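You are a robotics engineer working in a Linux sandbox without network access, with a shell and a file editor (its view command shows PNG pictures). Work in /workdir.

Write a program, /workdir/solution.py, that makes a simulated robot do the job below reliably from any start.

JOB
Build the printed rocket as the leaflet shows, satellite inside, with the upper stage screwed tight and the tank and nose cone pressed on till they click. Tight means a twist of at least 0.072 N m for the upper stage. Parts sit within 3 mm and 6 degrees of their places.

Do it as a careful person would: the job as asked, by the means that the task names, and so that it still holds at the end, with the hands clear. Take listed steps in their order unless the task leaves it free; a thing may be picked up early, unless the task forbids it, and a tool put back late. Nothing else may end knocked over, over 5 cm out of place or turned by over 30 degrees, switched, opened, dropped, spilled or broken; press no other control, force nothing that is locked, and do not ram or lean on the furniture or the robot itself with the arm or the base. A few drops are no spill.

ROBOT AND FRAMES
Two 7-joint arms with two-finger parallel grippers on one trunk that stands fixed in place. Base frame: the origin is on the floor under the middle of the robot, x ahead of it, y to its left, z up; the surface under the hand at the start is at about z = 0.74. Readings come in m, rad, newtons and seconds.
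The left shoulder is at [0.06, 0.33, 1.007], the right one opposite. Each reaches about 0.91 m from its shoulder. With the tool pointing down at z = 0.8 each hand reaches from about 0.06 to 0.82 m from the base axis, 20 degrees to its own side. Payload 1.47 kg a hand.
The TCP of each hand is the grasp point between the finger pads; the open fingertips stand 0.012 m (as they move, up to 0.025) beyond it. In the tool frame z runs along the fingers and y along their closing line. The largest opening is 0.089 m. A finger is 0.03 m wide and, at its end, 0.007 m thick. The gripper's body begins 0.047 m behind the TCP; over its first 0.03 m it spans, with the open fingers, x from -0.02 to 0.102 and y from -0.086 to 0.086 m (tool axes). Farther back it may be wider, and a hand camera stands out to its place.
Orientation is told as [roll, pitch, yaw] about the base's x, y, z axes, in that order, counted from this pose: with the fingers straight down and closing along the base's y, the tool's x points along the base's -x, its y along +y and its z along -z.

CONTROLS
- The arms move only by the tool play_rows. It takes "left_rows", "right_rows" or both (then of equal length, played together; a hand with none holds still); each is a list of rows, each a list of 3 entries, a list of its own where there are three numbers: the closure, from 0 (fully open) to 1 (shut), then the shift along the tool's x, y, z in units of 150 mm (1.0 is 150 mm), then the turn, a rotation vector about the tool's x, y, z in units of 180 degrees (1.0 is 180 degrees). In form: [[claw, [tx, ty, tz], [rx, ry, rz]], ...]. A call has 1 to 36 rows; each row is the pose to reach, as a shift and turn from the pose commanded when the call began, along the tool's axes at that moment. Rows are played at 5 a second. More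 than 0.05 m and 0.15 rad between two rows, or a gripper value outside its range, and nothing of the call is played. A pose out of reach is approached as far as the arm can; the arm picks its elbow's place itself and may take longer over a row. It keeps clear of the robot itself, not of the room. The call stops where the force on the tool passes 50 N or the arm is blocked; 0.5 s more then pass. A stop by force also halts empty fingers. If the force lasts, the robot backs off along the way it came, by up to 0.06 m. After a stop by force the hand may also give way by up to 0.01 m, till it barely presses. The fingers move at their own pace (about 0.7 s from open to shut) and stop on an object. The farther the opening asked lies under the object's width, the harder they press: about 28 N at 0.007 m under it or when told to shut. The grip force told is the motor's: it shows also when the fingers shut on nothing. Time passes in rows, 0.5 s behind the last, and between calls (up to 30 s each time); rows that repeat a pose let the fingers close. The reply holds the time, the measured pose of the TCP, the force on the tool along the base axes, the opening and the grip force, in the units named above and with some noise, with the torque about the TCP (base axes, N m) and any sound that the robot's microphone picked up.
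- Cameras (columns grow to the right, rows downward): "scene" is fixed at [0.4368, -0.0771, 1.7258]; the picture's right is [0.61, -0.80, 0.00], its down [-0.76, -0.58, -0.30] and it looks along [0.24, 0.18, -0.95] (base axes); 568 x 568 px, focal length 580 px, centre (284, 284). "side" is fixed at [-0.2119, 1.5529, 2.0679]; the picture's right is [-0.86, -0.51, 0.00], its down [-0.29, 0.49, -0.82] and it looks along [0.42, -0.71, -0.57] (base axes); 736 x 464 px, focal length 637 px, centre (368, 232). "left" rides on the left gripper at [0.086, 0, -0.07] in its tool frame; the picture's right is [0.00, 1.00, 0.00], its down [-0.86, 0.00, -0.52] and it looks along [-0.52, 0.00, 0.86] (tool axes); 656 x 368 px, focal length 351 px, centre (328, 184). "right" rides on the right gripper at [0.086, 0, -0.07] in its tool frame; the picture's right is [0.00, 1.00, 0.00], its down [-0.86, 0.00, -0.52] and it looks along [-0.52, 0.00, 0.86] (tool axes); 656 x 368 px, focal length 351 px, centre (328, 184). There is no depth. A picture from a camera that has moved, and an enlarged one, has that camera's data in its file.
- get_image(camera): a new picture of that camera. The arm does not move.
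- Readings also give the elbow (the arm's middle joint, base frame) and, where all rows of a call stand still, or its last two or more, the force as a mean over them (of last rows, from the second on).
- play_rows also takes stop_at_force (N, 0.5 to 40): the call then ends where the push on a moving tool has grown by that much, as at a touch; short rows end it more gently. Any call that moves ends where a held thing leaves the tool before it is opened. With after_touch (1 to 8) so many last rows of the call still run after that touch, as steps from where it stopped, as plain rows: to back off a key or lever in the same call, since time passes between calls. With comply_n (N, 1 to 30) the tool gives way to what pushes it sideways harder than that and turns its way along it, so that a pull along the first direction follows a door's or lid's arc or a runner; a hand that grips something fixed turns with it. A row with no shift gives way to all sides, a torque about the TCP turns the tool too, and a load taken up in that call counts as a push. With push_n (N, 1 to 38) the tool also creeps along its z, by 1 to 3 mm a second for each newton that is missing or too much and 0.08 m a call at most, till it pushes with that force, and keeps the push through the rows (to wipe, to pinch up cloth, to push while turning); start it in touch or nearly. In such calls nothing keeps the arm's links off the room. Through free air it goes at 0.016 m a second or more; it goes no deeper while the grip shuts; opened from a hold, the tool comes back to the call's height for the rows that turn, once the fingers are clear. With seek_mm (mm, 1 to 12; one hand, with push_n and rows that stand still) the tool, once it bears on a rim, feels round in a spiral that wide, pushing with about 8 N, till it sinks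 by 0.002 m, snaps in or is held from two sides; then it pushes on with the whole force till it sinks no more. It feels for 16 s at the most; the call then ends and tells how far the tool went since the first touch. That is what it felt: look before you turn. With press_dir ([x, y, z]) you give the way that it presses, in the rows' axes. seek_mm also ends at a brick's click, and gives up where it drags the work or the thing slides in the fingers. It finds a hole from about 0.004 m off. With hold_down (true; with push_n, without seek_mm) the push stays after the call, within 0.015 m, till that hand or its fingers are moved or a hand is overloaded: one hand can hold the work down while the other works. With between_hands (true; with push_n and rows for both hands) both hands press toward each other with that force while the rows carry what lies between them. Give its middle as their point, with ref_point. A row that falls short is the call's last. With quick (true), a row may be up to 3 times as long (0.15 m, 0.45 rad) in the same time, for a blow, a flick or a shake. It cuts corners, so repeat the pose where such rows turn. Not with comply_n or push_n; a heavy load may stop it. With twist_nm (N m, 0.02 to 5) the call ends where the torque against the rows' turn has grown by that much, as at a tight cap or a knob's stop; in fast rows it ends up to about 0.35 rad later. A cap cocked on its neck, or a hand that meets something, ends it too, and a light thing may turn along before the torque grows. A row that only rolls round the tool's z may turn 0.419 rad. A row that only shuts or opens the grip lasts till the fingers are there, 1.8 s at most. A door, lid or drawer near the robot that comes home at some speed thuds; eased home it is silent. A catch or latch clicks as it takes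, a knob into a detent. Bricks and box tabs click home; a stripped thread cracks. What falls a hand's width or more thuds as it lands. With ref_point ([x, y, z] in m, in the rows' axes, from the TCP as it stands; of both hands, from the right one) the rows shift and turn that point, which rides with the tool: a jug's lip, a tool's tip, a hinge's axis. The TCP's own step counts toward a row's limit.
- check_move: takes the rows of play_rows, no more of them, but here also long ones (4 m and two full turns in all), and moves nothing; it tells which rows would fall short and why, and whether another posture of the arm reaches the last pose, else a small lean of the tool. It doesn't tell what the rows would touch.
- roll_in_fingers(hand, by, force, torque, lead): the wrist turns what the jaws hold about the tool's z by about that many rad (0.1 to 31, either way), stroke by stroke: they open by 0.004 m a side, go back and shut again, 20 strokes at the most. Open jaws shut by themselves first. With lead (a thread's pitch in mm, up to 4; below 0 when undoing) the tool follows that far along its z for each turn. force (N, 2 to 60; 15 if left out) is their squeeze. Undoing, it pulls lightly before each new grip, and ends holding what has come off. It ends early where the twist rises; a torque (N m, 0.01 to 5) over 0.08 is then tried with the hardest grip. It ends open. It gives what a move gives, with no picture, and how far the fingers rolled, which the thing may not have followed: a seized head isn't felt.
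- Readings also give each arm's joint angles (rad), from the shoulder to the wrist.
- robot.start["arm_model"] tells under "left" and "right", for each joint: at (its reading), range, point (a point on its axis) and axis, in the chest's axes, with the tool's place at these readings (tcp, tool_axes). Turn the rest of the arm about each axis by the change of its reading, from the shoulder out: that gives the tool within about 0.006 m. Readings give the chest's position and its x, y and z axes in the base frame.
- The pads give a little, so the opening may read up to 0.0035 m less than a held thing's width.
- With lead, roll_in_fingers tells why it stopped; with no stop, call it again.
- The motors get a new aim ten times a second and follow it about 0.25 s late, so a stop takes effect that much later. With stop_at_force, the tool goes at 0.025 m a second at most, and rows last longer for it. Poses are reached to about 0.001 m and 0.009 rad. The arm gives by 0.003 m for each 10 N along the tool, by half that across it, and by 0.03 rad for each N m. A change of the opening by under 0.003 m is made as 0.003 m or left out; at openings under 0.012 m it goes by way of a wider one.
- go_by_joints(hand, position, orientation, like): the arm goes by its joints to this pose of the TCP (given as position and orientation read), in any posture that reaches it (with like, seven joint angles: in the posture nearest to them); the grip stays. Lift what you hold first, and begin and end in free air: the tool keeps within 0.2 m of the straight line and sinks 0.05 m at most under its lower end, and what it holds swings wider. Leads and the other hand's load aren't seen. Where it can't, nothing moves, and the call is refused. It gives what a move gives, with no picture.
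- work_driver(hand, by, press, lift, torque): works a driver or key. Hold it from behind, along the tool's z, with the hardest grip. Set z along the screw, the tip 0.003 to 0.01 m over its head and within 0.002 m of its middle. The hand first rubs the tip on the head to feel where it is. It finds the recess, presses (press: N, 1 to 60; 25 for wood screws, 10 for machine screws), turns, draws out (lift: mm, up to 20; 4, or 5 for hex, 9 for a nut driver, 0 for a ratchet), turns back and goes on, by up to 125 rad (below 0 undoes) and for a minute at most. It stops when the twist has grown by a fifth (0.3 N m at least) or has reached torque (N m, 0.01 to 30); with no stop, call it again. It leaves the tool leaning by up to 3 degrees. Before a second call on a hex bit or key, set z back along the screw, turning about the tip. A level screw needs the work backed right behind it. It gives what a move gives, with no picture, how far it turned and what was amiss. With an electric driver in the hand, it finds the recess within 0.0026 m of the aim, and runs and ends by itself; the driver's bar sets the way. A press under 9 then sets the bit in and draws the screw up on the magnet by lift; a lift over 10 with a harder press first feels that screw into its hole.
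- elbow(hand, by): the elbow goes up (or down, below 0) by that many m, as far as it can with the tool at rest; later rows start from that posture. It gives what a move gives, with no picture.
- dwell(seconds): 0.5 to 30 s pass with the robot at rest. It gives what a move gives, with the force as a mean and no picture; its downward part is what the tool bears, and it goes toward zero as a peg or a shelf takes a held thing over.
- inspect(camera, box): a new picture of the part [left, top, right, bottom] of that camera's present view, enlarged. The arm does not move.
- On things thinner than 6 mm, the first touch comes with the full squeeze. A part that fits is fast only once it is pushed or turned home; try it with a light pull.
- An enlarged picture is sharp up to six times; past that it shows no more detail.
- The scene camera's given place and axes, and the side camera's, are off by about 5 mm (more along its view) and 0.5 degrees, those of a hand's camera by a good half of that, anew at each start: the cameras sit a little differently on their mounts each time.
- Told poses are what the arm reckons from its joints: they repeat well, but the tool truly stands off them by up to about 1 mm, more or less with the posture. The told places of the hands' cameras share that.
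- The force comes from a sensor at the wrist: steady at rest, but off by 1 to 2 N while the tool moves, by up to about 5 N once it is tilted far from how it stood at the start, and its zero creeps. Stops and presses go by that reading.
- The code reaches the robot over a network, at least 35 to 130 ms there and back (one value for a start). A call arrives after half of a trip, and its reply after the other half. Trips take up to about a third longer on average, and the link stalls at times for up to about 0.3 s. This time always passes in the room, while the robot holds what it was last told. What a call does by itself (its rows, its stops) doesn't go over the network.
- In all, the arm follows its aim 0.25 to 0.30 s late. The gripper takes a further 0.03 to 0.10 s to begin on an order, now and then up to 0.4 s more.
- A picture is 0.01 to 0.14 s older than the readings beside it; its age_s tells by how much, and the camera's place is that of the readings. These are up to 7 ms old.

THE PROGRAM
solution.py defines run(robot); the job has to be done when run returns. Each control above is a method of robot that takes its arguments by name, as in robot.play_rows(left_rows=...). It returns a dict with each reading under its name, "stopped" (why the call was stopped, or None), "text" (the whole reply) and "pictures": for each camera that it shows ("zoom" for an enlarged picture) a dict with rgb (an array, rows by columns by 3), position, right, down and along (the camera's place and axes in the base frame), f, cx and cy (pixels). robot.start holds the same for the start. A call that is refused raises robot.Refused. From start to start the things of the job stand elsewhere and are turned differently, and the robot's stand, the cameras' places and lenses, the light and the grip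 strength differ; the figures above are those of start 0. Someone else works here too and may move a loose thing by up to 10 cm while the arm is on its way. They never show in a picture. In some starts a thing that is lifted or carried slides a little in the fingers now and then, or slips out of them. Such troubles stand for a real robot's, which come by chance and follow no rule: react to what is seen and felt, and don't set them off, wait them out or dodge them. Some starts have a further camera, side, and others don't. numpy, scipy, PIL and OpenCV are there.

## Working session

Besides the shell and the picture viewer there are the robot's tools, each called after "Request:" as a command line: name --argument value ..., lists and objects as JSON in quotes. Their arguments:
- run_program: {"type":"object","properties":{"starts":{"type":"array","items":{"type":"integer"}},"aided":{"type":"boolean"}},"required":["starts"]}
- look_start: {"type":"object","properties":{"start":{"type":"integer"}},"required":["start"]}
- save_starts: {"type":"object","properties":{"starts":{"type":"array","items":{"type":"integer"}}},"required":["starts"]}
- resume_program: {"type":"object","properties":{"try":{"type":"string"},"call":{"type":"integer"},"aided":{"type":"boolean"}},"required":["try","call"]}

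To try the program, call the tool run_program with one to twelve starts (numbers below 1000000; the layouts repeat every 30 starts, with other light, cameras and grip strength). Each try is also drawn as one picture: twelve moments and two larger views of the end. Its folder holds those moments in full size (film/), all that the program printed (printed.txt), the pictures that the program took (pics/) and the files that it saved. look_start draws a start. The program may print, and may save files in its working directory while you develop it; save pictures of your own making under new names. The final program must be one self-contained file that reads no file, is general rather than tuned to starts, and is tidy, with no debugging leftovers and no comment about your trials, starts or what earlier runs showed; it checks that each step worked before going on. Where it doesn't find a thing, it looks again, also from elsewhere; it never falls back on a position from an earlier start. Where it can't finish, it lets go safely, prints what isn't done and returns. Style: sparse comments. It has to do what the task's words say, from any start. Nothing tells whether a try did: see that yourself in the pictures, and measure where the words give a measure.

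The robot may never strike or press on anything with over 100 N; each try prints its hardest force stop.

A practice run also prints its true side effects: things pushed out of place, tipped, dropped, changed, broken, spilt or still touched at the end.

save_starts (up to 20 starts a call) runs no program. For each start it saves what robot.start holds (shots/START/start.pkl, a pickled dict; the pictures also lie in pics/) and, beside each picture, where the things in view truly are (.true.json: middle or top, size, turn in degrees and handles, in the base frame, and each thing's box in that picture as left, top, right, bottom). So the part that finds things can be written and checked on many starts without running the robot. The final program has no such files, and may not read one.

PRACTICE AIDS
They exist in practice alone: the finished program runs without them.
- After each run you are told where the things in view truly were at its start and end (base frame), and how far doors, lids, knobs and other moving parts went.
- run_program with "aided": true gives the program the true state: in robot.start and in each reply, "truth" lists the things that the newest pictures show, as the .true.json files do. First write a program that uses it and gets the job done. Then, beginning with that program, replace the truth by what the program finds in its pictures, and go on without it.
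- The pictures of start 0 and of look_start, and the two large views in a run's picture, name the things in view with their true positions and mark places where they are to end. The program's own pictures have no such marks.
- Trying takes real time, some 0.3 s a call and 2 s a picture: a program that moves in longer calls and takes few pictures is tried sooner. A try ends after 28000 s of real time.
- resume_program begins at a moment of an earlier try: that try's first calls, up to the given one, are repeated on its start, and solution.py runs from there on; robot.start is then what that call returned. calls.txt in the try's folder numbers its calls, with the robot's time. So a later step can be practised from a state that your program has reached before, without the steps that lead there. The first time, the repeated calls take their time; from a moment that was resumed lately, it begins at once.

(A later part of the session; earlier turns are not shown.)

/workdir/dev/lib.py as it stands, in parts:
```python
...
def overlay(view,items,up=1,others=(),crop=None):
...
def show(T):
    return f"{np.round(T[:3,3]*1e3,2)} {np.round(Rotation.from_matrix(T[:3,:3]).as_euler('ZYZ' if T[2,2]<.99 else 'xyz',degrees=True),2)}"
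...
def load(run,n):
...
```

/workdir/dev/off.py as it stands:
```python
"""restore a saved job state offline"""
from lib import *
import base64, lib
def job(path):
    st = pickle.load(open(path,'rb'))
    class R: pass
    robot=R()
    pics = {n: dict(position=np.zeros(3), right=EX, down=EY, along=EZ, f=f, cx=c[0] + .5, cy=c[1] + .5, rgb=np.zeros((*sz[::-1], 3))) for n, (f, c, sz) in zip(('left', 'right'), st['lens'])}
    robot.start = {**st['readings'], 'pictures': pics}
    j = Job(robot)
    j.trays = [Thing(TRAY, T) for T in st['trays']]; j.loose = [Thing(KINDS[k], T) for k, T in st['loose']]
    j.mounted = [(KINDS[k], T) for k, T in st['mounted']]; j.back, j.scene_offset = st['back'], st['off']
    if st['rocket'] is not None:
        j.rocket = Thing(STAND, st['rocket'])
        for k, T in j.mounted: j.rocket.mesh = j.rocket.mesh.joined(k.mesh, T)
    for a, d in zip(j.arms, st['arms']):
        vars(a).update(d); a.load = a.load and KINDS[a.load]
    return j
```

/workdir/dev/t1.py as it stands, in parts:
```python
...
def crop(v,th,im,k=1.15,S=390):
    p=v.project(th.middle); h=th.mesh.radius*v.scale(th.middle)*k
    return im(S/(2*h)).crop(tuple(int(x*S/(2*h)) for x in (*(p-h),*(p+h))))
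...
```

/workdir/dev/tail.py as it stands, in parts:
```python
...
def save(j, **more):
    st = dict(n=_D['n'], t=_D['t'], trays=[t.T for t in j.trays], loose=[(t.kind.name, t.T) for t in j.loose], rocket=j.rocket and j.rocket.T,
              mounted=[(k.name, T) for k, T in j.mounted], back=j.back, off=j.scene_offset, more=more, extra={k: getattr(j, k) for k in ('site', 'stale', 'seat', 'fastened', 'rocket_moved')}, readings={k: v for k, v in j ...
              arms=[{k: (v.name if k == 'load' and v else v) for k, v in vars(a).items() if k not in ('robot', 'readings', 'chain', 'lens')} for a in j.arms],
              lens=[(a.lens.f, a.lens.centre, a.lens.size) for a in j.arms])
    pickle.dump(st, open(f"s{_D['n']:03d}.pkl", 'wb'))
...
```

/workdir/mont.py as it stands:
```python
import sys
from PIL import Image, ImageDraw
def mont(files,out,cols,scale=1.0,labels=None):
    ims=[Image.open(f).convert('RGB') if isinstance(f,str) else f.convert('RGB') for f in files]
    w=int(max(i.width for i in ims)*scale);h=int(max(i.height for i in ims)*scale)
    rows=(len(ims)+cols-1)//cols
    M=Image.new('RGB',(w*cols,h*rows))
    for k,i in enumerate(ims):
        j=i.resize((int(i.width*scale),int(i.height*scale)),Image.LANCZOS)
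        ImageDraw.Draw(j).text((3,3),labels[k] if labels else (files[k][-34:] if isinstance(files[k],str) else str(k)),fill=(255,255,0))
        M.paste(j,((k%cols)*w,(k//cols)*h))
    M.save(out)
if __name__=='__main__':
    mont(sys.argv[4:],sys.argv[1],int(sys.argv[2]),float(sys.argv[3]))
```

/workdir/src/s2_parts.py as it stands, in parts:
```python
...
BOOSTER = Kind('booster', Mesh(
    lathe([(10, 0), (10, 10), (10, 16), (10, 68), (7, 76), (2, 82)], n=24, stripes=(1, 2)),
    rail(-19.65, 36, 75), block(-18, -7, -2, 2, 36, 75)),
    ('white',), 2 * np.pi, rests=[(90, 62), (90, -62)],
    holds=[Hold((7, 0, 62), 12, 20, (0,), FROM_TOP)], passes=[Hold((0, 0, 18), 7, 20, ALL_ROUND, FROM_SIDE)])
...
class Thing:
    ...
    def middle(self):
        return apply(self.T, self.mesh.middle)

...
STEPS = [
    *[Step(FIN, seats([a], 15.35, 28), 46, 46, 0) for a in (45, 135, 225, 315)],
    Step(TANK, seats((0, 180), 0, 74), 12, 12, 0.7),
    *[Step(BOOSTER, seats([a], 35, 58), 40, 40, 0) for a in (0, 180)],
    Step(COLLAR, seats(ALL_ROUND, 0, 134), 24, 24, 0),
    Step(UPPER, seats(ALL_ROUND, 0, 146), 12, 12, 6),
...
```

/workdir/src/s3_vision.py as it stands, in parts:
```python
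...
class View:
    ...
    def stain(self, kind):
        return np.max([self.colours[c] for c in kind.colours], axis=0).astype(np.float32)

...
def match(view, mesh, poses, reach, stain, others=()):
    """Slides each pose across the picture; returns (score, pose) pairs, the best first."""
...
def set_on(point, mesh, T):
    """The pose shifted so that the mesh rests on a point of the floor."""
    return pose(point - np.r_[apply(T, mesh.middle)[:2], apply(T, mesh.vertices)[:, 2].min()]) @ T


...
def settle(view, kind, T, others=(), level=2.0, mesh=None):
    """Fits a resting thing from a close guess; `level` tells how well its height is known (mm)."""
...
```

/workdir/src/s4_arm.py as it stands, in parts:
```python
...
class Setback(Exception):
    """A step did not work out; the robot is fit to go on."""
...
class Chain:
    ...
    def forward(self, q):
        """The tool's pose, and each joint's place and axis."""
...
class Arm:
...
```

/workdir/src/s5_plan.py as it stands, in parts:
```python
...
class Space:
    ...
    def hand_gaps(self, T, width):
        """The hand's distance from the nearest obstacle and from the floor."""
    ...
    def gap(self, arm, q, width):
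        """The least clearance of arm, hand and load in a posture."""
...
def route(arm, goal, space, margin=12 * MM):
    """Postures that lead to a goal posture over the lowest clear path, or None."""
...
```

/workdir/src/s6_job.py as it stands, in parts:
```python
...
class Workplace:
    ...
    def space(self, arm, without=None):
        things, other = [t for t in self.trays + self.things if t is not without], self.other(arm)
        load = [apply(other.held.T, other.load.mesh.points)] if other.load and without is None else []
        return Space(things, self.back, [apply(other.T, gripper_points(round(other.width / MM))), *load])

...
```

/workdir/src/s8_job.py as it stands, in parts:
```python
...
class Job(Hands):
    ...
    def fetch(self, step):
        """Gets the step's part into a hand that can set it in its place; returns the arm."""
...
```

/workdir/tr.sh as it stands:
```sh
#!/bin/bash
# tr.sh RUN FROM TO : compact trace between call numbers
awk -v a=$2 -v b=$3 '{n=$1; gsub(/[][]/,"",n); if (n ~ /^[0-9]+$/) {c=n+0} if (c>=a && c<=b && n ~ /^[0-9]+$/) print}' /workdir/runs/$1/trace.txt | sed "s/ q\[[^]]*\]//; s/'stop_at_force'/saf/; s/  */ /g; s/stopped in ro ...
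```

Request:
run_program --starts '[19,13,20,24,14,16,22,28]' --aided true

```text
start 19: the program ran to its end; ended at 335 s after 169 calls; force stops 0; side effects: none; picture: runs/028_start19/film.png
truly, at the start (base frame, m): rocket stand middle [0.602, 0.103, 0.783], turned -20.0 degrees; rocket fin middle [0.563, 0.366, 0.766], turned -90.0 degrees; rocket fin middle [0.647, 0.366, 0.766], turned -90.0 degrees; rocket fin middle [0.563, 0.276, 0.766], turned -90.0 degrees; rocket fin middle [0.647, 0.276, 0.766], turned -90.0 degrees; rocket booster middle [0.7, 0.37, 0.785], turned 0.0 degrees; rocket booster middle [0.7, 0.28, 0.785], turned 0.0 degrees; rocket collar middle [0.691, -0.163, 0.75], turned -90.0 degrees; model satellite middle [0.541, -0.115, 0.756], turned -90.0 degrees; fuel tank middle [0.687, -0.067, 0.786], turned -85.0 degrees; upper stage middle [0.555, -0.067, 0.764], turned 28.0 degrees; nose cone middle [0.633, -0.161, 0.762], turned 103.0 degrees; rocket section tray middle [0.625, -0.115, 0.747], turned -90.0 degrees; fin tray middle [0.625, 0.325, 0.748], turned -90.0 degrees
truly, at the end (base frame, m): rocket stand middle [0.388, 0.002, 0.783], turned -135.0 degrees; rocket fin middle [0.388, 0.041, 0.79], turned 90.0 degrees; rocket fin middle [0.349, 0.003, 0.79], turned 179.0 degrees; rocket fin middle [0.387, -0.037, 0.79], turned -90.0 degrees; rocket fin middle [0.427, 0.002, 0.79], turned 0.0 degrees; rocket booster middle [0.7, 0.37, 0.785], turned 0.0 degrees; rocket booster middle [0.61, 0.155, 0.749], turned -10.0 degrees; rocket collar middle [0.691, -0.163, 0.75], turned -90.0 degrees; model satellite middle [0.541, -0.115, 0.756], turned -90.0 degrees; fuel tank middle [0.388, 0.002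, 0.856], turned -135.0 degrees; upper stage middle [0.555, -0.067, 0.764], turned 28.0 degrees; nose cone middle [0.633, -0.161, 0.762], turned 103.0 degrees; fin tray middle [0.625, 0.325, 0.748], turned -90.0 degrees
Setback: dropped on purpose.
Setback: dropped on purpose.
Setback: found no way to take the booster.
Setback: found no way to take the booster.
Setback: found no way to take the booster.
Setback: found no way to take the booster.
Setback: found no way to take the booster.
Setback: found no way to take the booster.
Setback: found no way to take the booster.
Not done: booster, booster, collar, upper stage, satellite, nose cone.

start 13: the program ran to its end; ended at 90 s after 45 calls; force stops 0; side effects: none; picture: runs/028_start13/film.png
truly, at the start (base frame, m): rocket stand middle [0.552, -0.056, 0.783], turned -10.0 degrees; rocket fin middle [0.563, 0.217, 0.766], turned -90.0 degrees; rocket fin middle [0.647, 0.217, 0.766], turned -90.0 degrees; rocket fin middle [0.563, 0.127, 0.766], turned -90.0 degrees; rocket fin middle [0.647, 0.127, 0.766], turned -90.0 degrees; rocket booster middle [0.7, 0.22, 0.785], turned 0.0 degrees; rocket booster middle [0.7, 0.13, 0.785], turned 0.0 degrees; rocket collar middle [0.691, -0.313, 0.75], turned -90.0 degrees; model satellite middle [0.541, -0.265, 0.756], turned -90.0 degrees; fuel tank middle [0.675, -0.232, 0.768], turned 78.0 degrees; upper stage middle [0.605, -0.213, 0.764], turned -90.0 degrees; nose cone middle [0.551, -0.331, 0.762], turned -173.0 degrees; fin tray middle [0.625, 0.175, 0.748], turned -90.0 degrees; rocket section tray middle [0.625, -0.265, 0.747], turned -90.0 degrees
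truly, at the end (base frame, m): rocket stand middle [0.389, 0.0, 0.783], turned 46.0 degrees; rocket fin middle [0.563, 0.216, 0.766], turned -90.0 degrees; rocket fin middle [0.647, 0.217, 0.766], turned -90.0 degrees; rocket fin middle [0.546, 0.082, 0.747], turned -133.0 degrees; rocket fin middle [0.647, 0.127, 0.766], turned -90.0 degrees; rocket booster middle [0.7, 0.22, 0.785], turned 0.0 degrees; rocket booster middle [0.7, 0.13, 0.785], turned 0.0 degrees; rocket collar middle [0.691, -0.313, 0.75], turned -90.0 degrees; model satellite middle [0.541, -0.265, 0.756], turned -90.0 degrees; fuel tank middle [0.675, -0.232, 0.768], turned 78.0 degrees; upper stage middle [0.605, -0.213, 0.764], turned -90.0 degrees; nose cone middle [0.551, -0.331, 0.762], turned -173.0 degrees
Setback: the fin slipped out of the fingers.
Setback: found no way to take the fin.
Setback: found no way to take the fin.
Setback: found no way to take the fin.
Setback: found no way to take the fin.
Setback: found no way to take the fin.
Setback: found no way to take the fin.
Setback: found no way to take the fin.
Not done: fin, fin, fin, fin, tank, booster, booster, collar, upper stage, satellite, nose cone.

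start 20: the program ran to its end; ended at 767 s after 316 calls; force stops 0; side effects: none; picture: runs/028_start20/film.png
truly, at the start (base frame, m): rocket stand middle [0.667, 0.045, 0.783], turned -74.0 degrees; rocket fin middle [0.563, 0.317, 0.766], turned -90.0 degrees; rocket fin middle [0.647, 0.317, 0.766], turned -90.0 degrees; rocket fin middle [0.563, 0.227, 0.766], turned -90.0 degrees; rocket fin middle [0.647, 0.227, 0.766], turned -90.0 degrees; rocket booster middle [0.7, 0.32, 0.785], turned 0.0 degrees; rocket booster middle [0.7, 0.23, 0.785], turned 0.0 degrees; rocket collar middle [0.69, -0.216, 0.75], turned -91.0 degrees; model satellite middle [0.541, -0.166, 0.756], turned -91.0 degrees; fuel tank middle [0.668, -0.14, 0.768], turned 127.0 degrees; upper stage middle [0.598, -0.136, 0.764], turned -88.0 degrees; nose cone middle [0.609, -0.209, 0.762], turned -45.0 degrees; fin tray middle [0.625, 0.275, 0.748], turned -90.0 degrees
truly, at the end (base frame, m): rocket stand middle [0.388, 0.002, 0.783], turned -139.0 degrees; rocket fin middle [0.391, 0.041, 0.79], turned 86.0 degrees; rocket fin middle [0.349, 0.005, 0.79], turned 176.0 degrees; rocket fin middle [0.384, -0.036, 0.79], turned -94.0 degrees; rocket fin middle [0.426, 0.001, 0.79], turned 0.0 degrees; rocket booster middle [0.411, 0.021, 0.839], turned 40.0 degrees; rocket booster middle [0.365, -0.017, 0.839], turned -140.0 degrees; rocket collar middle [0.388, 0.002, 0.88], turned 31.0 degrees; model satellite middle [0.387, 0.003, 0.93], turned -20.0 degrees; fuel tank middle [0.388, 0.002, 0.856], turned -140.0 degrees; upper stage middle [0.388, 0.002, 0.906], turned -101.0 degrees; nose cone middle [0.388, 0.002, 0.948], turned -109.0 degrees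; fin tray middle [0.627, 0.275, 0.748], turned -90.0 degrees
Setback: dropped on purpose.
Setback: dropped on purpose.
Setback: dropped on purpose.
The rocket is built.

start 24: the program ran to its end; ended at 323 s after 160 calls; force stops 0; side effects: none; picture: runs/028_start24/film.png
truly, at the start (base frame, m): rocket stand middle [0.573, -0.003, 0.783], turned 20.0 degrees; rocket fin middle [0.563, 0.267, 0.766], turned -90.0 degrees; rocket fin middle [0.647, 0.267, 0.766], turned -90.0 degrees; rocket fin middle [0.563, 0.177, 0.766], turned -90.0 degrees; rocket fin middle [0.647, 0.177, 0.766], turned -90.0 degrees; rocket booster middle [0.7, 0.27, 0.785], turned 0.0 degrees; rocket booster middle [0.7, 0.18, 0.785], turned 0.0 degrees; rocket collar middle [0.689, -0.266, 0.75], turned -91.0 degrees; model satellite middle [0.54, -0.214, 0.756], turned -91.0 degrees; fuel tank middle [0.687, -0.169, 0.786], turned -86.0 degrees; upper stage middle [0.623, -0.189, 0.764], turned 78.0 degrees; nose cone middle [0.639, -0.275, 0.762], turned -23.0 degrees; fin tray middle [0.625, 0.225, 0.748], turned -90.0 degrees; teal t-shirt middle [0.757, -0.552, 0.788], its own corners (two of the hem, then the upper outer ends) [[0.663, -0.56, 0.747], [0.768, -0.533, 0.746], [0.677, -0.681, 0.756], [0.688, -0.492, 0.745]], the middle of its top edge [0.868, -0.584, 0.749], 12% lying open; wash basket middle [0.765, -0.575, 0.782], turned -90.0 degrees
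truly, at the end (base frame, m): rocket stand middle [0.392, 0.0, 0.783], turned 45.0 degrees; rocket fin middle [0.392, -0.038, 0.79], turned -90.0 degrees; rocket fin middle [0.431, 0.001, 0.79], turned 0.0 degrees; rocket fin middle [0.392, 0.039, 0.79], turned 90.0 degrees; rocket fin middle [0.353, 0.0, 0.79], turned -180.0 degrees; rocket booster middle [0.701, 0.27, 0.785], turned 0.0 degrees; rocket booster middle [0.714, 0.033, 0.749], turned 8.0 degrees; rocket collar middle [0.689, -0.266, 0.75], turned -91.0 degrees; model satellite middle [0.54, -0.214, 0.756], turned -91.0 degrees; fuel tank middle [0.392, 0.0, 0.856], turned 45.0 degrees; upper stage middle [0.623, -0.189, 0.764], turned 78.0 degrees; nose cone middle [0.639, -0.275, 0.762], turned -23.0 degrees
Setback: the stand is no longer where it was.
Setback: dropped on purpose.
Setback: dropped on purpose.
Setback: found no way to take the booster.
Setback: found no way to take the booster.
Setback: found no way to take the booster.
Setback: found no way to take the booster.
Setback: found no way to take the booster.
Setback: found no way to take the booster.
Setback: found no way to take the booster.
Not done: booster, booster, collar, upper stage, satellite, nose cone.

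start 14: the program ran to its end; ended at 669 s after 301 calls; force stops 0; side effects: none; picture: runs/028_start14/film.png
truly, at the start (base frame, m): rocket stand middle [0.651, 0.062, 0.783], turned -60.0 degrees; rocket fin middle [0.563, 0.317, 0.766], turned -90.0 degrees; rocket fin middle [0.647, 0.317, 0.766], turned -90.0 degrees; rocket fin middle [0.563, 0.227, 0.766], turned -90.0 degrees; rocket fin middle [0.647, 0.227, 0.766], turned -90.0 degrees; rocket booster middle [0.7, 0.32, 0.785], turned 0.0 degrees; rocket booster middle [0.7, 0.23, 0.785], turned 0.0 degrees; rocket collar middle [0.699, -0.228, 0.75], turned -132.0 degrees; model satellite middle [0.547, -0.168, 0.756], turned -87.0 degrees; fuel tank middle [0.69, -0.113, 0.786], turned -82.0 degrees; upper stage middle [0.566, -0.118, 0.764], turned 162.0 degrees; nose cone middle [0.602, -0.19, 0.762], turned -106.0 degrees; fin tray middle [0.625, 0.275, 0.748], turned -90.0 degrees; rocket section tray middle [0.631, -0.164, 0.747], turned -87.0 degrees
truly, at the end (base frame, m): rocket stand middle [0.397, 0.001, 0.783], turned -142.0 degrees; rocket fin middle [0.393, -0.037, 0.79], turned -97.0 degrees; rocket fin middle [0.436, -0.004, 0.79], turned -7.0 degrees; rocket fin middle [0.402, 0.04, 0.79], turned 83.0 degrees; rocket fin middle [0.359, 0.006, 0.79], turned 173.0 degrees; rocket booster middle [0.374, -0.017, 0.839], turned -143.0 degrees; rocket booster middle [0.421, 0.019, 0.839], turned 37.0 degrees; rocket collar middle [0.397, 0.002, 0.88], turned 31.0 degrees; model satellite middle [0.397, 0.002, 0.93], turned -77.0 degrees; fuel tank middle [0.397, 0.001, 0.856], turned 37.0 degrees; upper stage middle [0.397, 0.001, 0.906], turned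 -165.0 degrees; nose cone middle [0.397, 0.001, 0.948], turned 147.0 degrees; fin tray middle [0.624, 0.275, 0.748], turned -90.0 degrees
Setback: the stand is no longer where it was.
Setback: dropped on purpose.
Setback: dropped on purpose.
Setback: dropped on purpose.
The rocket is built.

start 16: the program ran to its end; ended at 323 s after 173 calls; force stops 0; side effects: none; picture: runs/028_start16/film.png
truly, at the start (base frame, m): rocket stand middle [0.688, 0.032, 0.783], turned -92.0 degrees; rocket fin middle [0.613, 0.317, 0.766], turned -90.0 degrees; rocket fin middle [0.697, 0.317, 0.766], turned -90.0 degrees; rocket fin middle [0.613, 0.227, 0.766], turned -90.0 degrees; rocket fin middle [0.697, 0.227, 0.766], turned -90.0 degrees; rocket booster middle [0.75, 0.32, 0.785], turned 0.0 degrees; rocket booster middle [0.75, 0.23, 0.785], turned 0.0 degrees; rocket collar middle [0.741, -0.213, 0.75], turned -90.0 degrees; model satellite middle [0.591, -0.165, 0.756], turned -90.0 degrees; fuel tank middle [0.737, -0.117, 0.786], turned -85.0 degrees; upper stage middle [0.674, -0.133, 0.764], turned -113.0 degrees; nose cone middle [0.63, -0.252, 0.762], turned 177.0 degrees; fin tray middle [0.675, 0.275, 0.748], turned -90.0 degrees
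truly, at the end (base frame, m): rocket stand middle [0.446, 0.0, 0.783], turned -130.0 degrees; rocket fin middle [0.443, 0.038, 0.79], turned 95.0 degrees; rocket fin middle [0.408, -0.004, 0.79], turned -175.0 degrees; rocket fin middle [0.45, -0.039, 0.79], turned -85.0 degrees; rocket fin middle [0.485, 0.003, 0.79], turned 5.0 degrees; rocket booster middle [0.75, 0.321, 0.785], turned 0.0 degrees; rocket booster middle [0.427, -0.023, 0.839], turned -130.0 degrees; rocket collar middle [0.741, -0.213, 0.75], turned -90.0 degrees; model satellite middle [0.591, -0.165, 0.756], turned -90.0 degrees; fuel tank middle [0.446, 0.0, 0.856], turned 50.0 degrees; upper stage middle [0.674, -0.133, 0.764], turned -113.0 degrees; nose cone middle [0.63, -0.252, 0.762], turned 177.0 degrees
Setback: dropped on purpose.
Setback: found no clear way.
Setback: found no clear way.
Setback: found no clear way.
Setback: found no clear way.
Setback: found no clear way.
Setback: found no clear way.
Setback: found no clear way.
Setback: found no clear way.
Not done: booster, collar, upper stage, satellite, nose cone.

start 22: the program ran to its end; ended at 949 s after 377 calls; force stops 0; side effects: none; picture: runs/028_start22/film.png
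truly, at the start (base frame, m): rocket stand middle [0.631, -0.049, 0.783], turned 159.0 degrees; rocket fin middle [0.563, 0.217, 0.766], turned -90.0 degrees; rocket fin middle [0.647, 0.217, 0.766], turned -90.0 degrees; rocket fin middle [0.563, 0.127, 0.766], turned -90.0 degrees; rocket fin middle [0.647, 0.127, 0.766], turned -90.0 degrees; rocket booster middle [0.7, 0.22, 0.785], turned 0.0 degrees; rocket booster middle [0.7, 0.13, 0.785], turned 0.0 degrees; rocket collar middle [0.664, -0.287, 0.75], turned -178.0 degrees; model satellite middle [0.541, -0.265, 0.756], turned -90.0 degrees; fuel tank middle [0.687, -0.217, 0.786], turned -85.0 degrees; upper stage middle [0.583, -0.217, 0.764], turned 172.0 degrees; nose cone middle [0.55, -0.318, 0.762], turned 146.0 degrees; rocket section tray middle [0.625, -0.265, 0.747], turned -90.0 degrees; fin tray middle [0.625, 0.175, 0.748], turned -90.0 degrees; teal t-shirt middle [0.757, -0.602, 0.788], its own corners (two of the hem, then the upper outer ends) [[0.663, -0.61, 0.747], [0.768, -0.583, 0.746], [0.677, -0.731, 0.756], [0.688, -0.542, 0.745]], the middle of its top edge [0.868, -0.634, 0.749], 12% lying open; wash basket middle [0.765, -0.625, 0.782], turned -90.0 degrees
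truly, at the end (base frame, m): rocket stand middle [0.39, 0.0, 0.783], turned -135.0 degrees; rocket fin middle [0.351, 0.0, 0.79], turned 180.0 degrees; rocket fin middle [0.429, 0.0, 0.79], turned 0.0 degrees; rocket fin middle [0.391, 0.039, 0.79], turned 90.0 degrees; rocket fin middle [0.39, -0.039, 0.79], turned -90.0 degrees; rocket booster middle [0.369, -0.021, 0.839], turned -136.0 degrees; rocket booster middle [0.412, 0.021, 0.839], turned 44.0 degrees; rocket collar middle [0.39, 0.0, 0.88], turned -42.0 degrees; model satellite middle [0.39, 0.0, 0.93], turned -25.0 degrees; fuel tank middle [0.39, 0.0, 0.856], turned 44.0 degrees; upper stage middle [0.39, 0.0, 0.906], turned -177.0 degrees; nose cone middle [0.39, 0.0, 0.948], turned 122.0 degrees
Setback: the stand is no longer where it was.
Setback: dropped on purpose.
Setback: the booster is no longer where it was.
Setback: the booster is no longer where it was.
Setback: the booster is no longer where it was.
Setback: the booster is no longer where it was.
Setback: the booster is no longer where it was.
Setback: dropped on purpose.
Setback: dropped on purpose.
The rocket is built.

start 28: the program ran to its end; ended at 788 s after 344 calls; force stops 0; side effects: none; picture: runs/028_start28/film.png
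truly, at the start (base frame, m): rocket stand middle [0.689, 0.006, 0.783], turned -162.0 degrees; rocket fin middle [0.613, 0.266, 0.766], turned -90.0 degrees; rocket fin middle [0.697, 0.266, 0.766], turned -90.0 degrees; rocket fin middle [0.613, 0.176, 0.766], turned -90.0 degrees; rocket fin middle [0.697, 0.176, 0.766], turned -90.0 degrees; rocket booster middle [0.75, 0.27, 0.785], turned 0.0 degrees; rocket booster middle [0.75, 0.18, 0.785], turned 0.0 degrees; rocket collar middle [0.711, -0.244, 0.75], turned -179.0 degrees; model satellite middle [0.591, -0.215, 0.756], turned -90.0 degrees; fuel tank middle [0.737, -0.167, 0.786], turned -85.0 degrees; upper stage middle [0.655, -0.163, 0.764], turned -90.0 degrees; nose cone middle [0.618, -0.288, 0.762], turned -36.0 degrees
truly, at the end (base frame, m): rocket stand middle [0.447, -0.002, 0.783], turned 40.0 degrees; rocket fin middle [0.45, 0.037, 0.79], turned 85.0 degrees; rocket fin middle [0.408, 0.001, 0.79], turned 175.0 degrees; rocket fin middle [0.444, -0.04, 0.79], turned -95.0 degrees; rocket fin middle [0.485, -0.005, 0.79], turned -5.0 degrees; rocket booster middle [0.47, 0.017, 0.839], turned 39.0 degrees; rocket booster middle [0.424, -0.021, 0.839], turned -141.0 degrees; rocket collar middle [0.446, -0.002, 0.88], turned -36.0 degrees; model satellite middle [0.447, -0.002, 0.93], turned -72.0 degrees; fuel tank middle [0.447, -0.002, 0.856], turned 39.0 degrees; upper stage middle [0.447, -0.002, 0.906], turned -75.0 degrees; nose cone middle [0.447, -0.002, 0.948], turned -142.0 degrees
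Setback: the fin slipped out of the fingers.
Setback: the fin is no longer where it was.
Setback: dropped on purpose.
Setback: dropped on purpose.
Setback: dropped on purpose.
The rocket is built.
```

```bash
cd /workdir; for s in 19 13 24 16 22 14 28 20; do echo "== $s"; grep -E 'DROP|!!|passed|refind failed' runs/028_start$s/log.txt | cut -c1-110 | uniq -f2 | head -14; done
```

```text
== 19
[113 228s] DROP tank [536.1   5.  845.3][  0.1   0.3 -14.7]
[114 229s] !! dropped on purpose
[142 282s] passed tank [-0.4 -0.  53.5][ 179.8   -0.2 -179.9]
[164 326s] DROP booster [622.  103.9 930.4][ 1.2 -4.2 64.4]
[165 327s] !! dropped on purpose
[169 331s] !! found no way to take the booster
== 13
[41 84s] !! the fin slipped out of the fingers
[45 86s] !! found no way to take the fin
== 24
[10 26s] refind failed stand
[10 26s] !! the stand is no longer where it was
[116 236s] DROP tank [598.3 -78.3 863.5][  0.3   0.1 -40.4]
[117 237s] !! dropped on purpose
[149 304s] DROP booster [619.6  97.3 810.3][ 0.1 -0.2 16.1]
[150 305s] !! dropped on purpose
[160 310s] !! found no way to take the booster
== 16
[124 243s] DROP booster [628.2  72.1 887.5][ 0.2 -3.6 78. ]
[125 244s] !! dropped on purpose
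[142 268s] !! go_by_joints was refused: it found no way there; nothing moved
[154 289s] passed booster [ 7.4  0.1 75. ][-179.6    0.2  179.9]
[165 314s] !! found no clear way
== 22
[33 72s] refind failed stand
[33 72s] !! the stand is no longer where it was
[149 311s] DROP booster [538.7  37.5 836.2][ 0.4 -0.1 27.6]
[150 312s] !! dropped on purpose
[157 330s] refind failed booster
[157 330s] !! the booster is no longer where it was
[164 352s] refind failed booster
[164 352s] !! the booster is no longer where it was
[171 381s] refind failed booster
[171 381s] !! the booster is no longer where it was
[178 411s] refind failed booster
[178 411s] !! the booster is no longer where it was
[185 440s] refind failed booster
[185 440s] !! the booster is no longer where it was
== 14
[31 62s] refind failed stand
[31 62s] !! the stand is no longer where it was
[176 342s] DROP collar [ 602.7 -103.   903.4][ 0.   0.2 43.6]
[177 343s] !! dropped on purpose
[205 400s] DROP upper stage [ 538.3 -105.5  924.7][-0.   0.3  5.9]
[206 401s] !! dropped on purpose
[261 580s] passed nose cone [-0.  -0.4 34.8][-180.     0.1  -90.3]
[263 584s] DROP nose cone [421.2 -38.7 962.6][ 71.8  24.7 -48.7]
[264 585s] !! dropped on purpose
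[287 638s] passed nose cone [-0.  -0.5 34.5][179.8   0.2 -99.8]
== 28
[44 88s] !! the fin slipped out of the fingers
[67 129s] passed fin [32.3 -0.1 46. ][179.3 163.8 179.2]
[111 223s] refind failed fin
[111 223s] !! the fin is no longer where it was
[114 227s] refind failed booster
[159 314s] DROP booster [580.7 -15.3 894.1][-2.5 -3.9 98.6]
[160 315s] !! dropped on purpose
[189 367s] passed booster [ 6.8  0.  74.2][-179.8    0.2 -179.9]
[229 459s] DROP collar [ 646.1 -138.8  900.8][ 0.2 -0.4  5.8]
[230 460s] !! dropped on purpose
[242 487s] !! go_by_joints was refused: it found no way there; nothing moved
[254 512s] passed collar [ 0.6  0.1 23.6][179.8   0.3   0.1]
[290 651s] DROP satellite [ 573.8 -172.5  926.9][-0.1 -0.1  7.9]
[291 652s] !! dropped on purpose
== 20
[118 250s] passed tank [ 0.  -0.8 53.3][179.7  -0.1 -90.2]
[183 397s] DROP upper stage [483.2 -39.9 928.3][-0.  -0.   1.8]
[184 399s] !! dropped on purpose
[221 541s] DROP satellite [451.4 -47.9 932.4][-0.1 -0.1 31. ]
[222 543s] !! dropped on purpose
[246 589s] passed satellite [-0.  0. 38.][179.9   0.3 -19.7]
[276 673s] passed nose cone [-0.   0.5 35.2][-180.    -0.   -89.9]
[278 677s] DROP nose cone [501.6 -26.9 979. ][ 89.1  51.  -35.2]
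[279 678s] !! dropped on purpose
[302 734s] passed nose cone [-0.   0.1 35.2][179.8   0.   80. ]
```

```bash
cd /workdir && rm -f v/a.png; python3 mont.py v/a.png 3 0.75 runs/028_start24/o010.png runs/028_start22/o033.png runs/028_start14/o031.png runs/028_start22/o157.png runs/028_start22/o164.png runs/028_start28/o111.png runs/028_start22/o154.png runs/028_start13/o04[3-5].png runs/028_start19/o169.png runs/028_start24/o160.png;  ./tr.sh 028_start22 20 37 150; ./tr.sh 028_start14 26 33 150; ./tr.sh 028_start16 150 166 150; grep ' booster 0' runs/028_start22/trace.txt | head -8
```

```text
 20 47.6 r play [389.5 -0.5 827.3][ -0.1 -0.2 -134.7] w48.0 F[ -0.1 0.2 -10.5] 
 21 51.5 r play {saf: 8} [389.3 0.1 803.5][ 0.4 -0.2 -134.7] w48.0 F[-0.5 -0.2 -7.8] STOP 15 
 22 52.5 r play [389.5 0. 803.9][ -0.1 0. -134.7] w60.5 F[-0.1 0. -0.2] 
 23 53.6 r play [389.7 -0.3 853.4][ -0.1 0.1 -134.7] w60.5 F[-0.4 -0.3 -0.2] 
 24 54.8 r play [389.7 -0.3 853.6][ -0.1 0.1 -134.7] w88.4 F[-0.4 0.2 0.2] 
 25 57.7 r go_b [390.5 0.7 871.7][ -0.3 0.1 124.6] w88.4 F[0. 0. 0.4] 
[26] refind stand 0.82 moved [-2.34 -1.34 -0.01] 0.6 [387.6 -1. 736.4][-0.1 0.4 45.2]
 27 61.2 r go_b [390.3 0.7 871.4][ -0.2 0.1 -135. ] w88.4 F[-0.3 0.1 -0.1] 
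[28] refind stand 0.88 moved [ 3.01 -0.3 0.72] 0.5 [391. -1.2 737.2][-0.4 -0. 45.2]
 29 64.6 r go_b [390.5 0.9 871.4][ -0.2 0.2 -34.6] w88.4 F[-0.1 0. 0. ] 
[30] refind stand 0.81 moved [-0.55 3.09 0.03] 0.6 [390.3 2.3 737.2][ 0.1 -0.2 45. ]
 31 69.8 r go_b [ 330.1 -449.9 1029.9][ 0. 0. 68.7] w88.4 F[-0.2 0. 0. ] 
 32 72.1 l go_b [389.1 0.8 874.8][ 0. 0. -124.6] w88.8 F[0.2 0.6 0. ] 
[33] refind stand False
 34 75.2 l go_b [ 329.9 450.2 1030.4][ 0. -0.3 -68.5] w88.8 F[0.3 0.2 0.2] 
[26] refind stand 0.78 moved [ 1.15 -0.29 0.32] 0.7 [407. -0. 741.1][ -0.1 0.5 -134. ]
 27 56.4 l go_b [ 329.7 450.6 1030.1][ 0.1 0.1 -68.6] w88.7 F[0.5 0. 0. ] 
 28 58.5 r go_b [406.2 1.1 874.6][ 0.2 0.3 123.3] w88.7 F[-0.2 -0.2 0.1] 
[29] refind stand 0.72 moved [-7.9 -6.39 0.72] 0.6 [398.5 -6.3 740.7][ 0.2 -0.1 -133.4]
 30 61.9 r go_b [406.8 0.2 874.8][ 0. 0. -136.2] w88.7 F[0.1 0.1 0. ] 
[31] refind stand False
 32 65.0 r go_b [ 329.2 -450.4 1029.7][ 0. 0. 68.8] w88.7 F[ 0.2 -0.2 -0.1] 
 150 283.1 r play {saf: 5} [604. -46.8 908.8][-107.3 49.2 134.5] w33.7 F[-0.2 -0.3 0.2] 
 151 284.1 r play [603.8 -48.3 908.5][-107.9 49.2 134.6] w20.0 F[ 1.1 -1.2 0.2] 
 152 285.0 l play [605.2 0.5 879.9][108.1 49.4 153.2] w32.0 F[0.9 0.1 0.6] 
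 153 286.8 l play [593.5 36.1 912.7][108.1 49.4 153.2] w32.0 F[0.7 0.1 0.6] 
 154 289.2 l go_b [ 330. 449.2 1030.4][ 0.2 -0.3 -68.9] w32.0 F[-0.1 0.2 0.2] 
 155 290.9 r play [603.1 -47.9 999.4][-107.7 49.2 134.5] w20.0 F[-0.2 -0.4 -0.1] 
 156 294.8 r go_b [414.3 -36.5 999.2][ -0.2 0. -130.4] w20.0 F[-0.3 -0.1 0.2] 
 157 295.9 r go_b [413.6 -37. 922.9][ -0.2 0. -130.4] w20.0 F[-0.4 0.1 0.2] 
[158] load booster 0.67 slid [ 1.1 -0.33 -3.07] [ 0.76 -0.88 0.57]
[158] rocket 0.79 moved [-0.7 0.4 1. ][-0.1 -0.2 0.1]
 159 298.8 r play {saf: 3} [419.1 -32.5 914.9][ 0.2 0.6 -129.4] w20.0 F[-0.1 -0.1 0.3] 
[159] before [-0.7 0. 44. ][-0.1 -0.1 0.2]
 160 306.2 r play {saf: 3} [418.6 -32.8 871. ][ 0.2 0.6 -129.4] w20.0 F[-0.2 -0.4 0.8] STOP 34 
[160] felt True [-0.2 -0.1 0.1][-0.1 -0.1 0.2] F [-0.2 -0.4 0.8]
 161 307.2 r play [418.6 -32.8 870.9][ 0.2 0.6 -129.4] w31.7 F[-0.2 -0.2 0.5] 
 162 308.1 r play [418.1 -33.7 920.4][ 0.2 0.7 -129.4] w31.7 F[-0.2 -0.1 0.3] 
[163] rocket 0.71 moved [ 0.2 -0.2 -0.6][ 0. 0. -0.4]
 164 313.1 r go_b [ 329.7 -450.2 1030.3][-0.2 0.1 68.7] w31.7 F[-0.2 -0.1 0.4] 
 165 314.4 l play [ 330. 449.3 1030.4][ 0.1 0.1 -68.8] w35.3 F[-0.1 0.3 0.3] 
 166 315.8 l play [ 330. 449.3 1030.5][ 0.1 0.1 -68.8] w35.3 F[-0.1 0.3 0.3] 
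      booster 0.77 [697.6 118.4 785.8] [702.2 118.3 744.8][-0.2  0.3 -0.3]
      booster 0.76 [698.  208.2 786.2] [702.7 208.  745.2][-0.2  0.2 -0.3]
      booster 0.77 [696.4 115.3 785.7] [701.  115.1 744.7][-0.2  0.3 -0.2]
      booster 0.76 [696.7 205.  786.2] [701.4 204.8 745.2][-0.2  0.2 -0.2]
[90] refind booster 0.65 moved [-0.69  3.05  0.47] 0.5 [704.9 131.3 745.2][-0.1  0.1  0.2]
[109] refind booster 0.66 moved [-0.83  3.3   0.07] 0.6 [705.1 221.2 745.3][-0.1  0.1  0.4]
[145] refind booster 0.54 moved [ 0.84 -0.65 -1.47] 0.4 [705.9 130.6 743.8][-0.1 -0.2  0.4]
[145] refind booster 0.59 moved [-0.38 -0.54 -1.03] 0.6 [704.9 220.8 744.3][-0.  -0.2  0.9]
```

View /workdir/v/a.png

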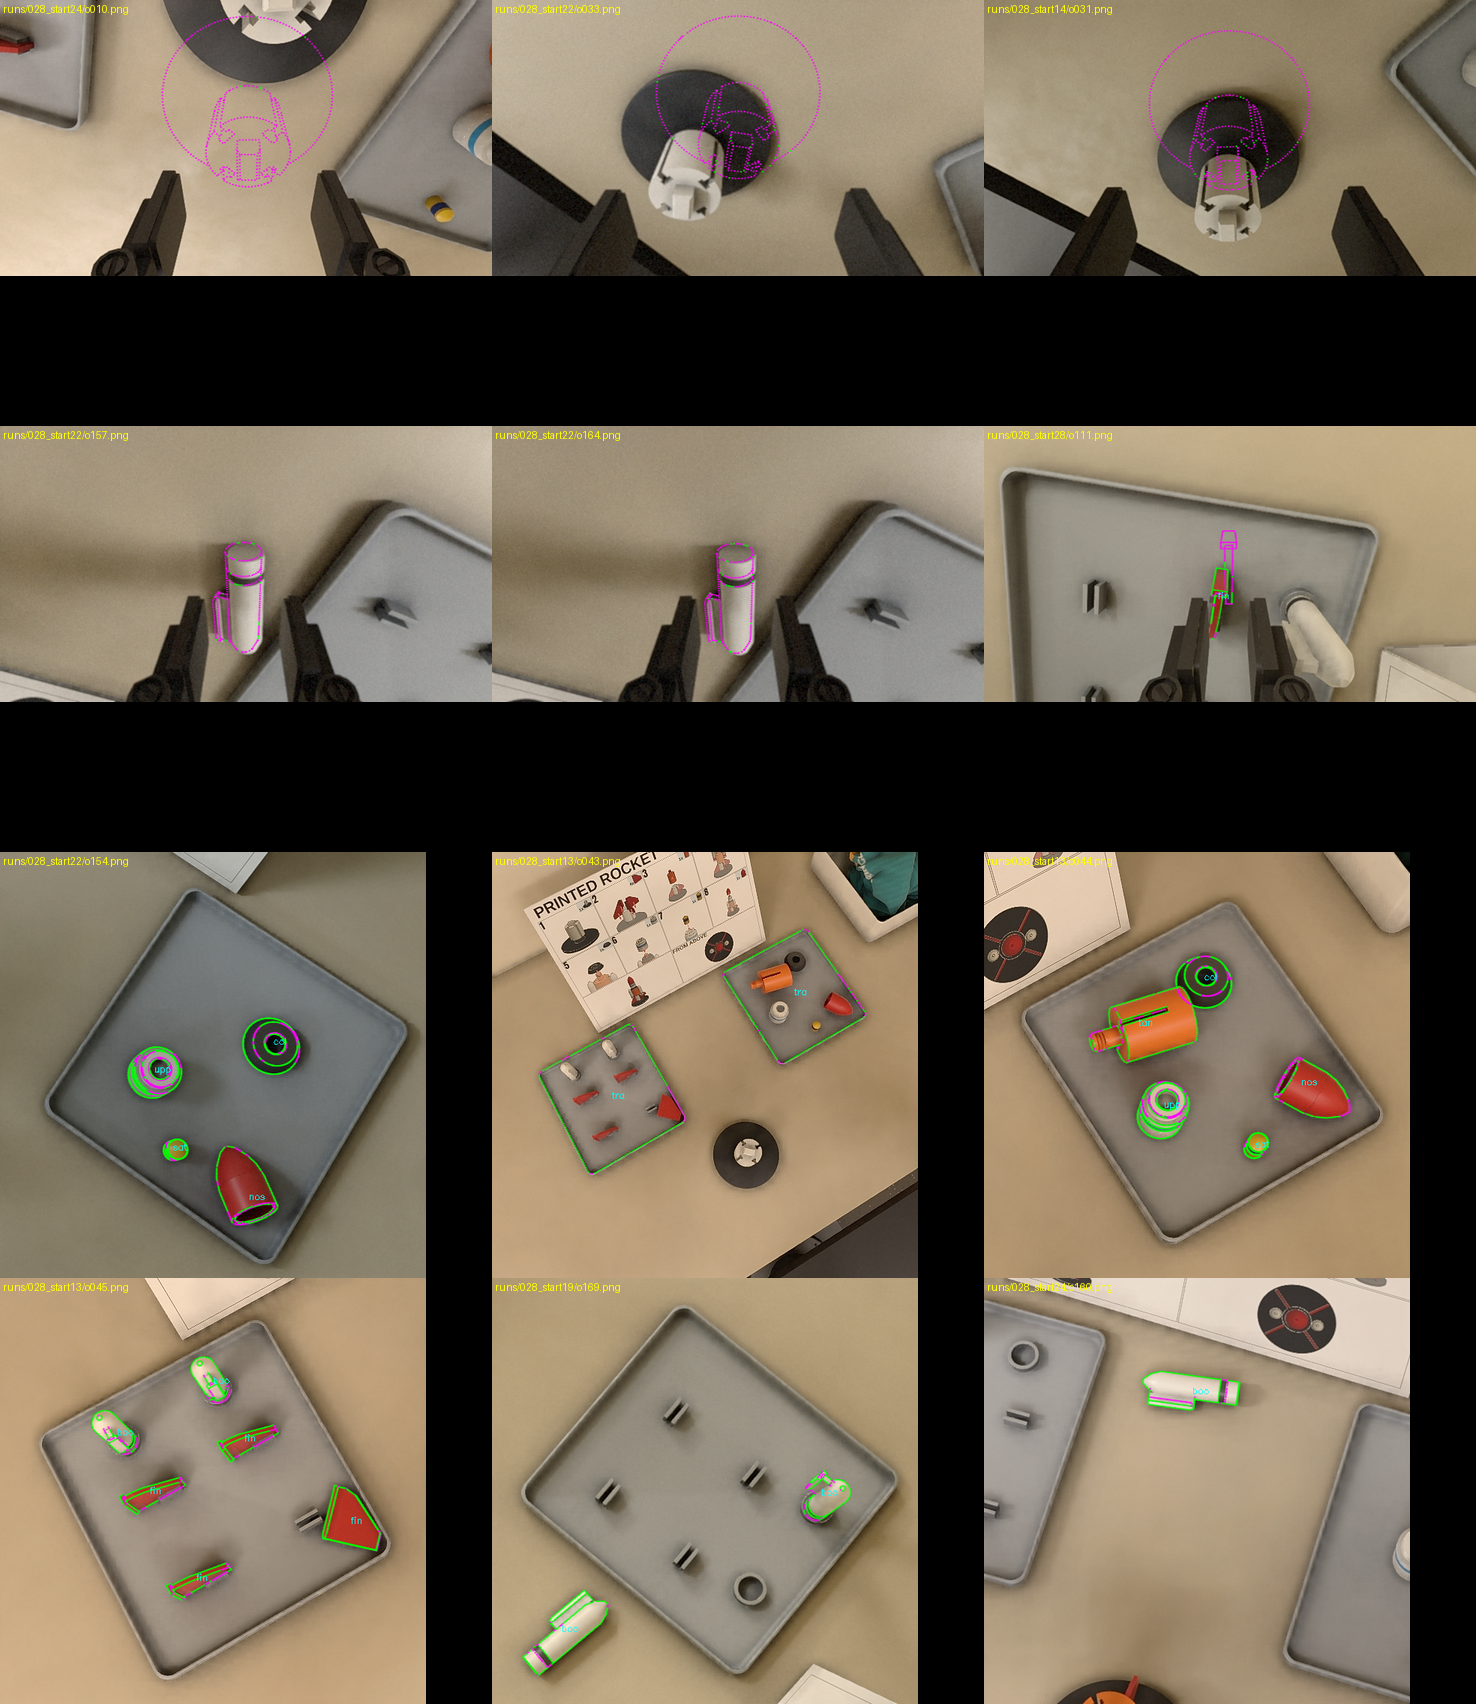

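```bash
cd /workdir/dev && ls ../runs/028_start{19,24,16,22,13}/s*.pkl | xargs -n1 basename | tr '\n' ' '; cat > t_a.py <<'E'
from off import *
import lib
def last(run): return job(sorted(glob.glob(f'../runs/{run}/s*.pkl'))[-1])
# 22: refind of lying booster
v=load('028_start22',157); j=job('../runs/028_start22/s157.pkl'); 
b=min((t for t in v.things if t.kind is BOOSTER),key=lambda t:t.middle[2]); print('prior',show(b.T))
T=set_on(np.r_[b.middle[:2],.74],b.mesh,b.T)
for sc,U in match(v,b.mesh,[T],.03,v.stain(BOOSTER)):
    for lev in (.7,2):
        s=settle(v,BOOSTER,U,(),lev); print(sc,lev,s.quality,show(s.T))
overlay(v,[(s.mesh,s.T)],up=3).crop((700,400,1300,950)).save('../v/a.png')
# 16: way
j=last('028_start16'); a=j.arms[0]; print([ (x.parked,show(x.T),x.width) for x in j.arms],[(t.kind.name,t.middle) for t in j.loose])
def travel(self, arm, goal):
    sp=self.space(arm); T=arm.chain.forward(goal)[0]; print(arm.name,'goal',goal,show(T), 'gaps',sp.gap(arm,arm.joints,arm.width),sp.gap(arm,goal,arm.width),sp.hand_gaps(T,arm.width), route(arm,goal,sp)); raise Setback('x')
Job.travel=travel; Arm.set_width=lambda s,w:None
try: j.fetch(STEPS[len(j.mounted)])
except Setback as e: print(e)
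E
rm -f ../v/a.png; python3 t_a.py
```

```text
s034.pkl s041.pkl s045.pkl s036.pkl s051.pkl s067.pkl s081.pkl s097.pkl s114.pkl s125.pkl s141.pkl s163.pkl s165.pkl s166.pkl s167.pkl s168.pkl s169.pkl s170.pkl s171.pkl s037.pkl s053.pkl s068.pkl s087.pkl s104.pkl s114.pkl s131.pkl s153.pkl s165.pkl s169.pkl s059.pkl s072.pkl s087.pkl s105.pkl s122.pkl s140.pkl s150.pkl s157.pkl s164.pkl s171.pkl s178.pkl s185.pkl s201.pkl s222.pkl s246.pkl s258.pkl s278.pkl s287.pkl s328.pkl s344.pkl s351.pkl s044.pkl s057.pkl s075.pkl s090.pkl s106.pkl s117.pkl s139.pkl s150.pkl s160.pkl prior [562.78  14.12 749.08] [ 24.31  89.79 107.2 ]
0.9015099406242371 0.7 0.493449895670528 [562.71  15.62 749.47] [ 25.06  89.48 108.75]
0.9015099406242371 2 0.46779663349586975 [563.12  15.77 748.83] [ 25.04  89.31 108.59]
[(True, '[ 330.   449.3 1030.4] [ 66.19 179.84 135.  ]', 0.0353), (True, '[ 330.2 -450.  1029.9] [ -66.07  179.84 -135.  ]', 0.0317)] [('nose cone', array([ 0.631, -0.25 ,  0.763])), ('satellite', array([ 0.593, -0.162,  0.756])), ('upper stage', array([ 0.674, -0.131,  0.768])), ('collar', array([ 0.742, -0.211,  0.753])), ('booster', array([0.753, 0.325, 0.786]))]
left goal [ 0.338  1.235 -1.1    0.686  1.     1.557  2.88 ] [765.19 325.44 870.4 ] [-155.69  179.87 -155.71] gaps 0.04986881674716448 0.024248569245790576 (np.float64(0.024248569245790576), np.float64(0.10199932177543225)) None
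x
```

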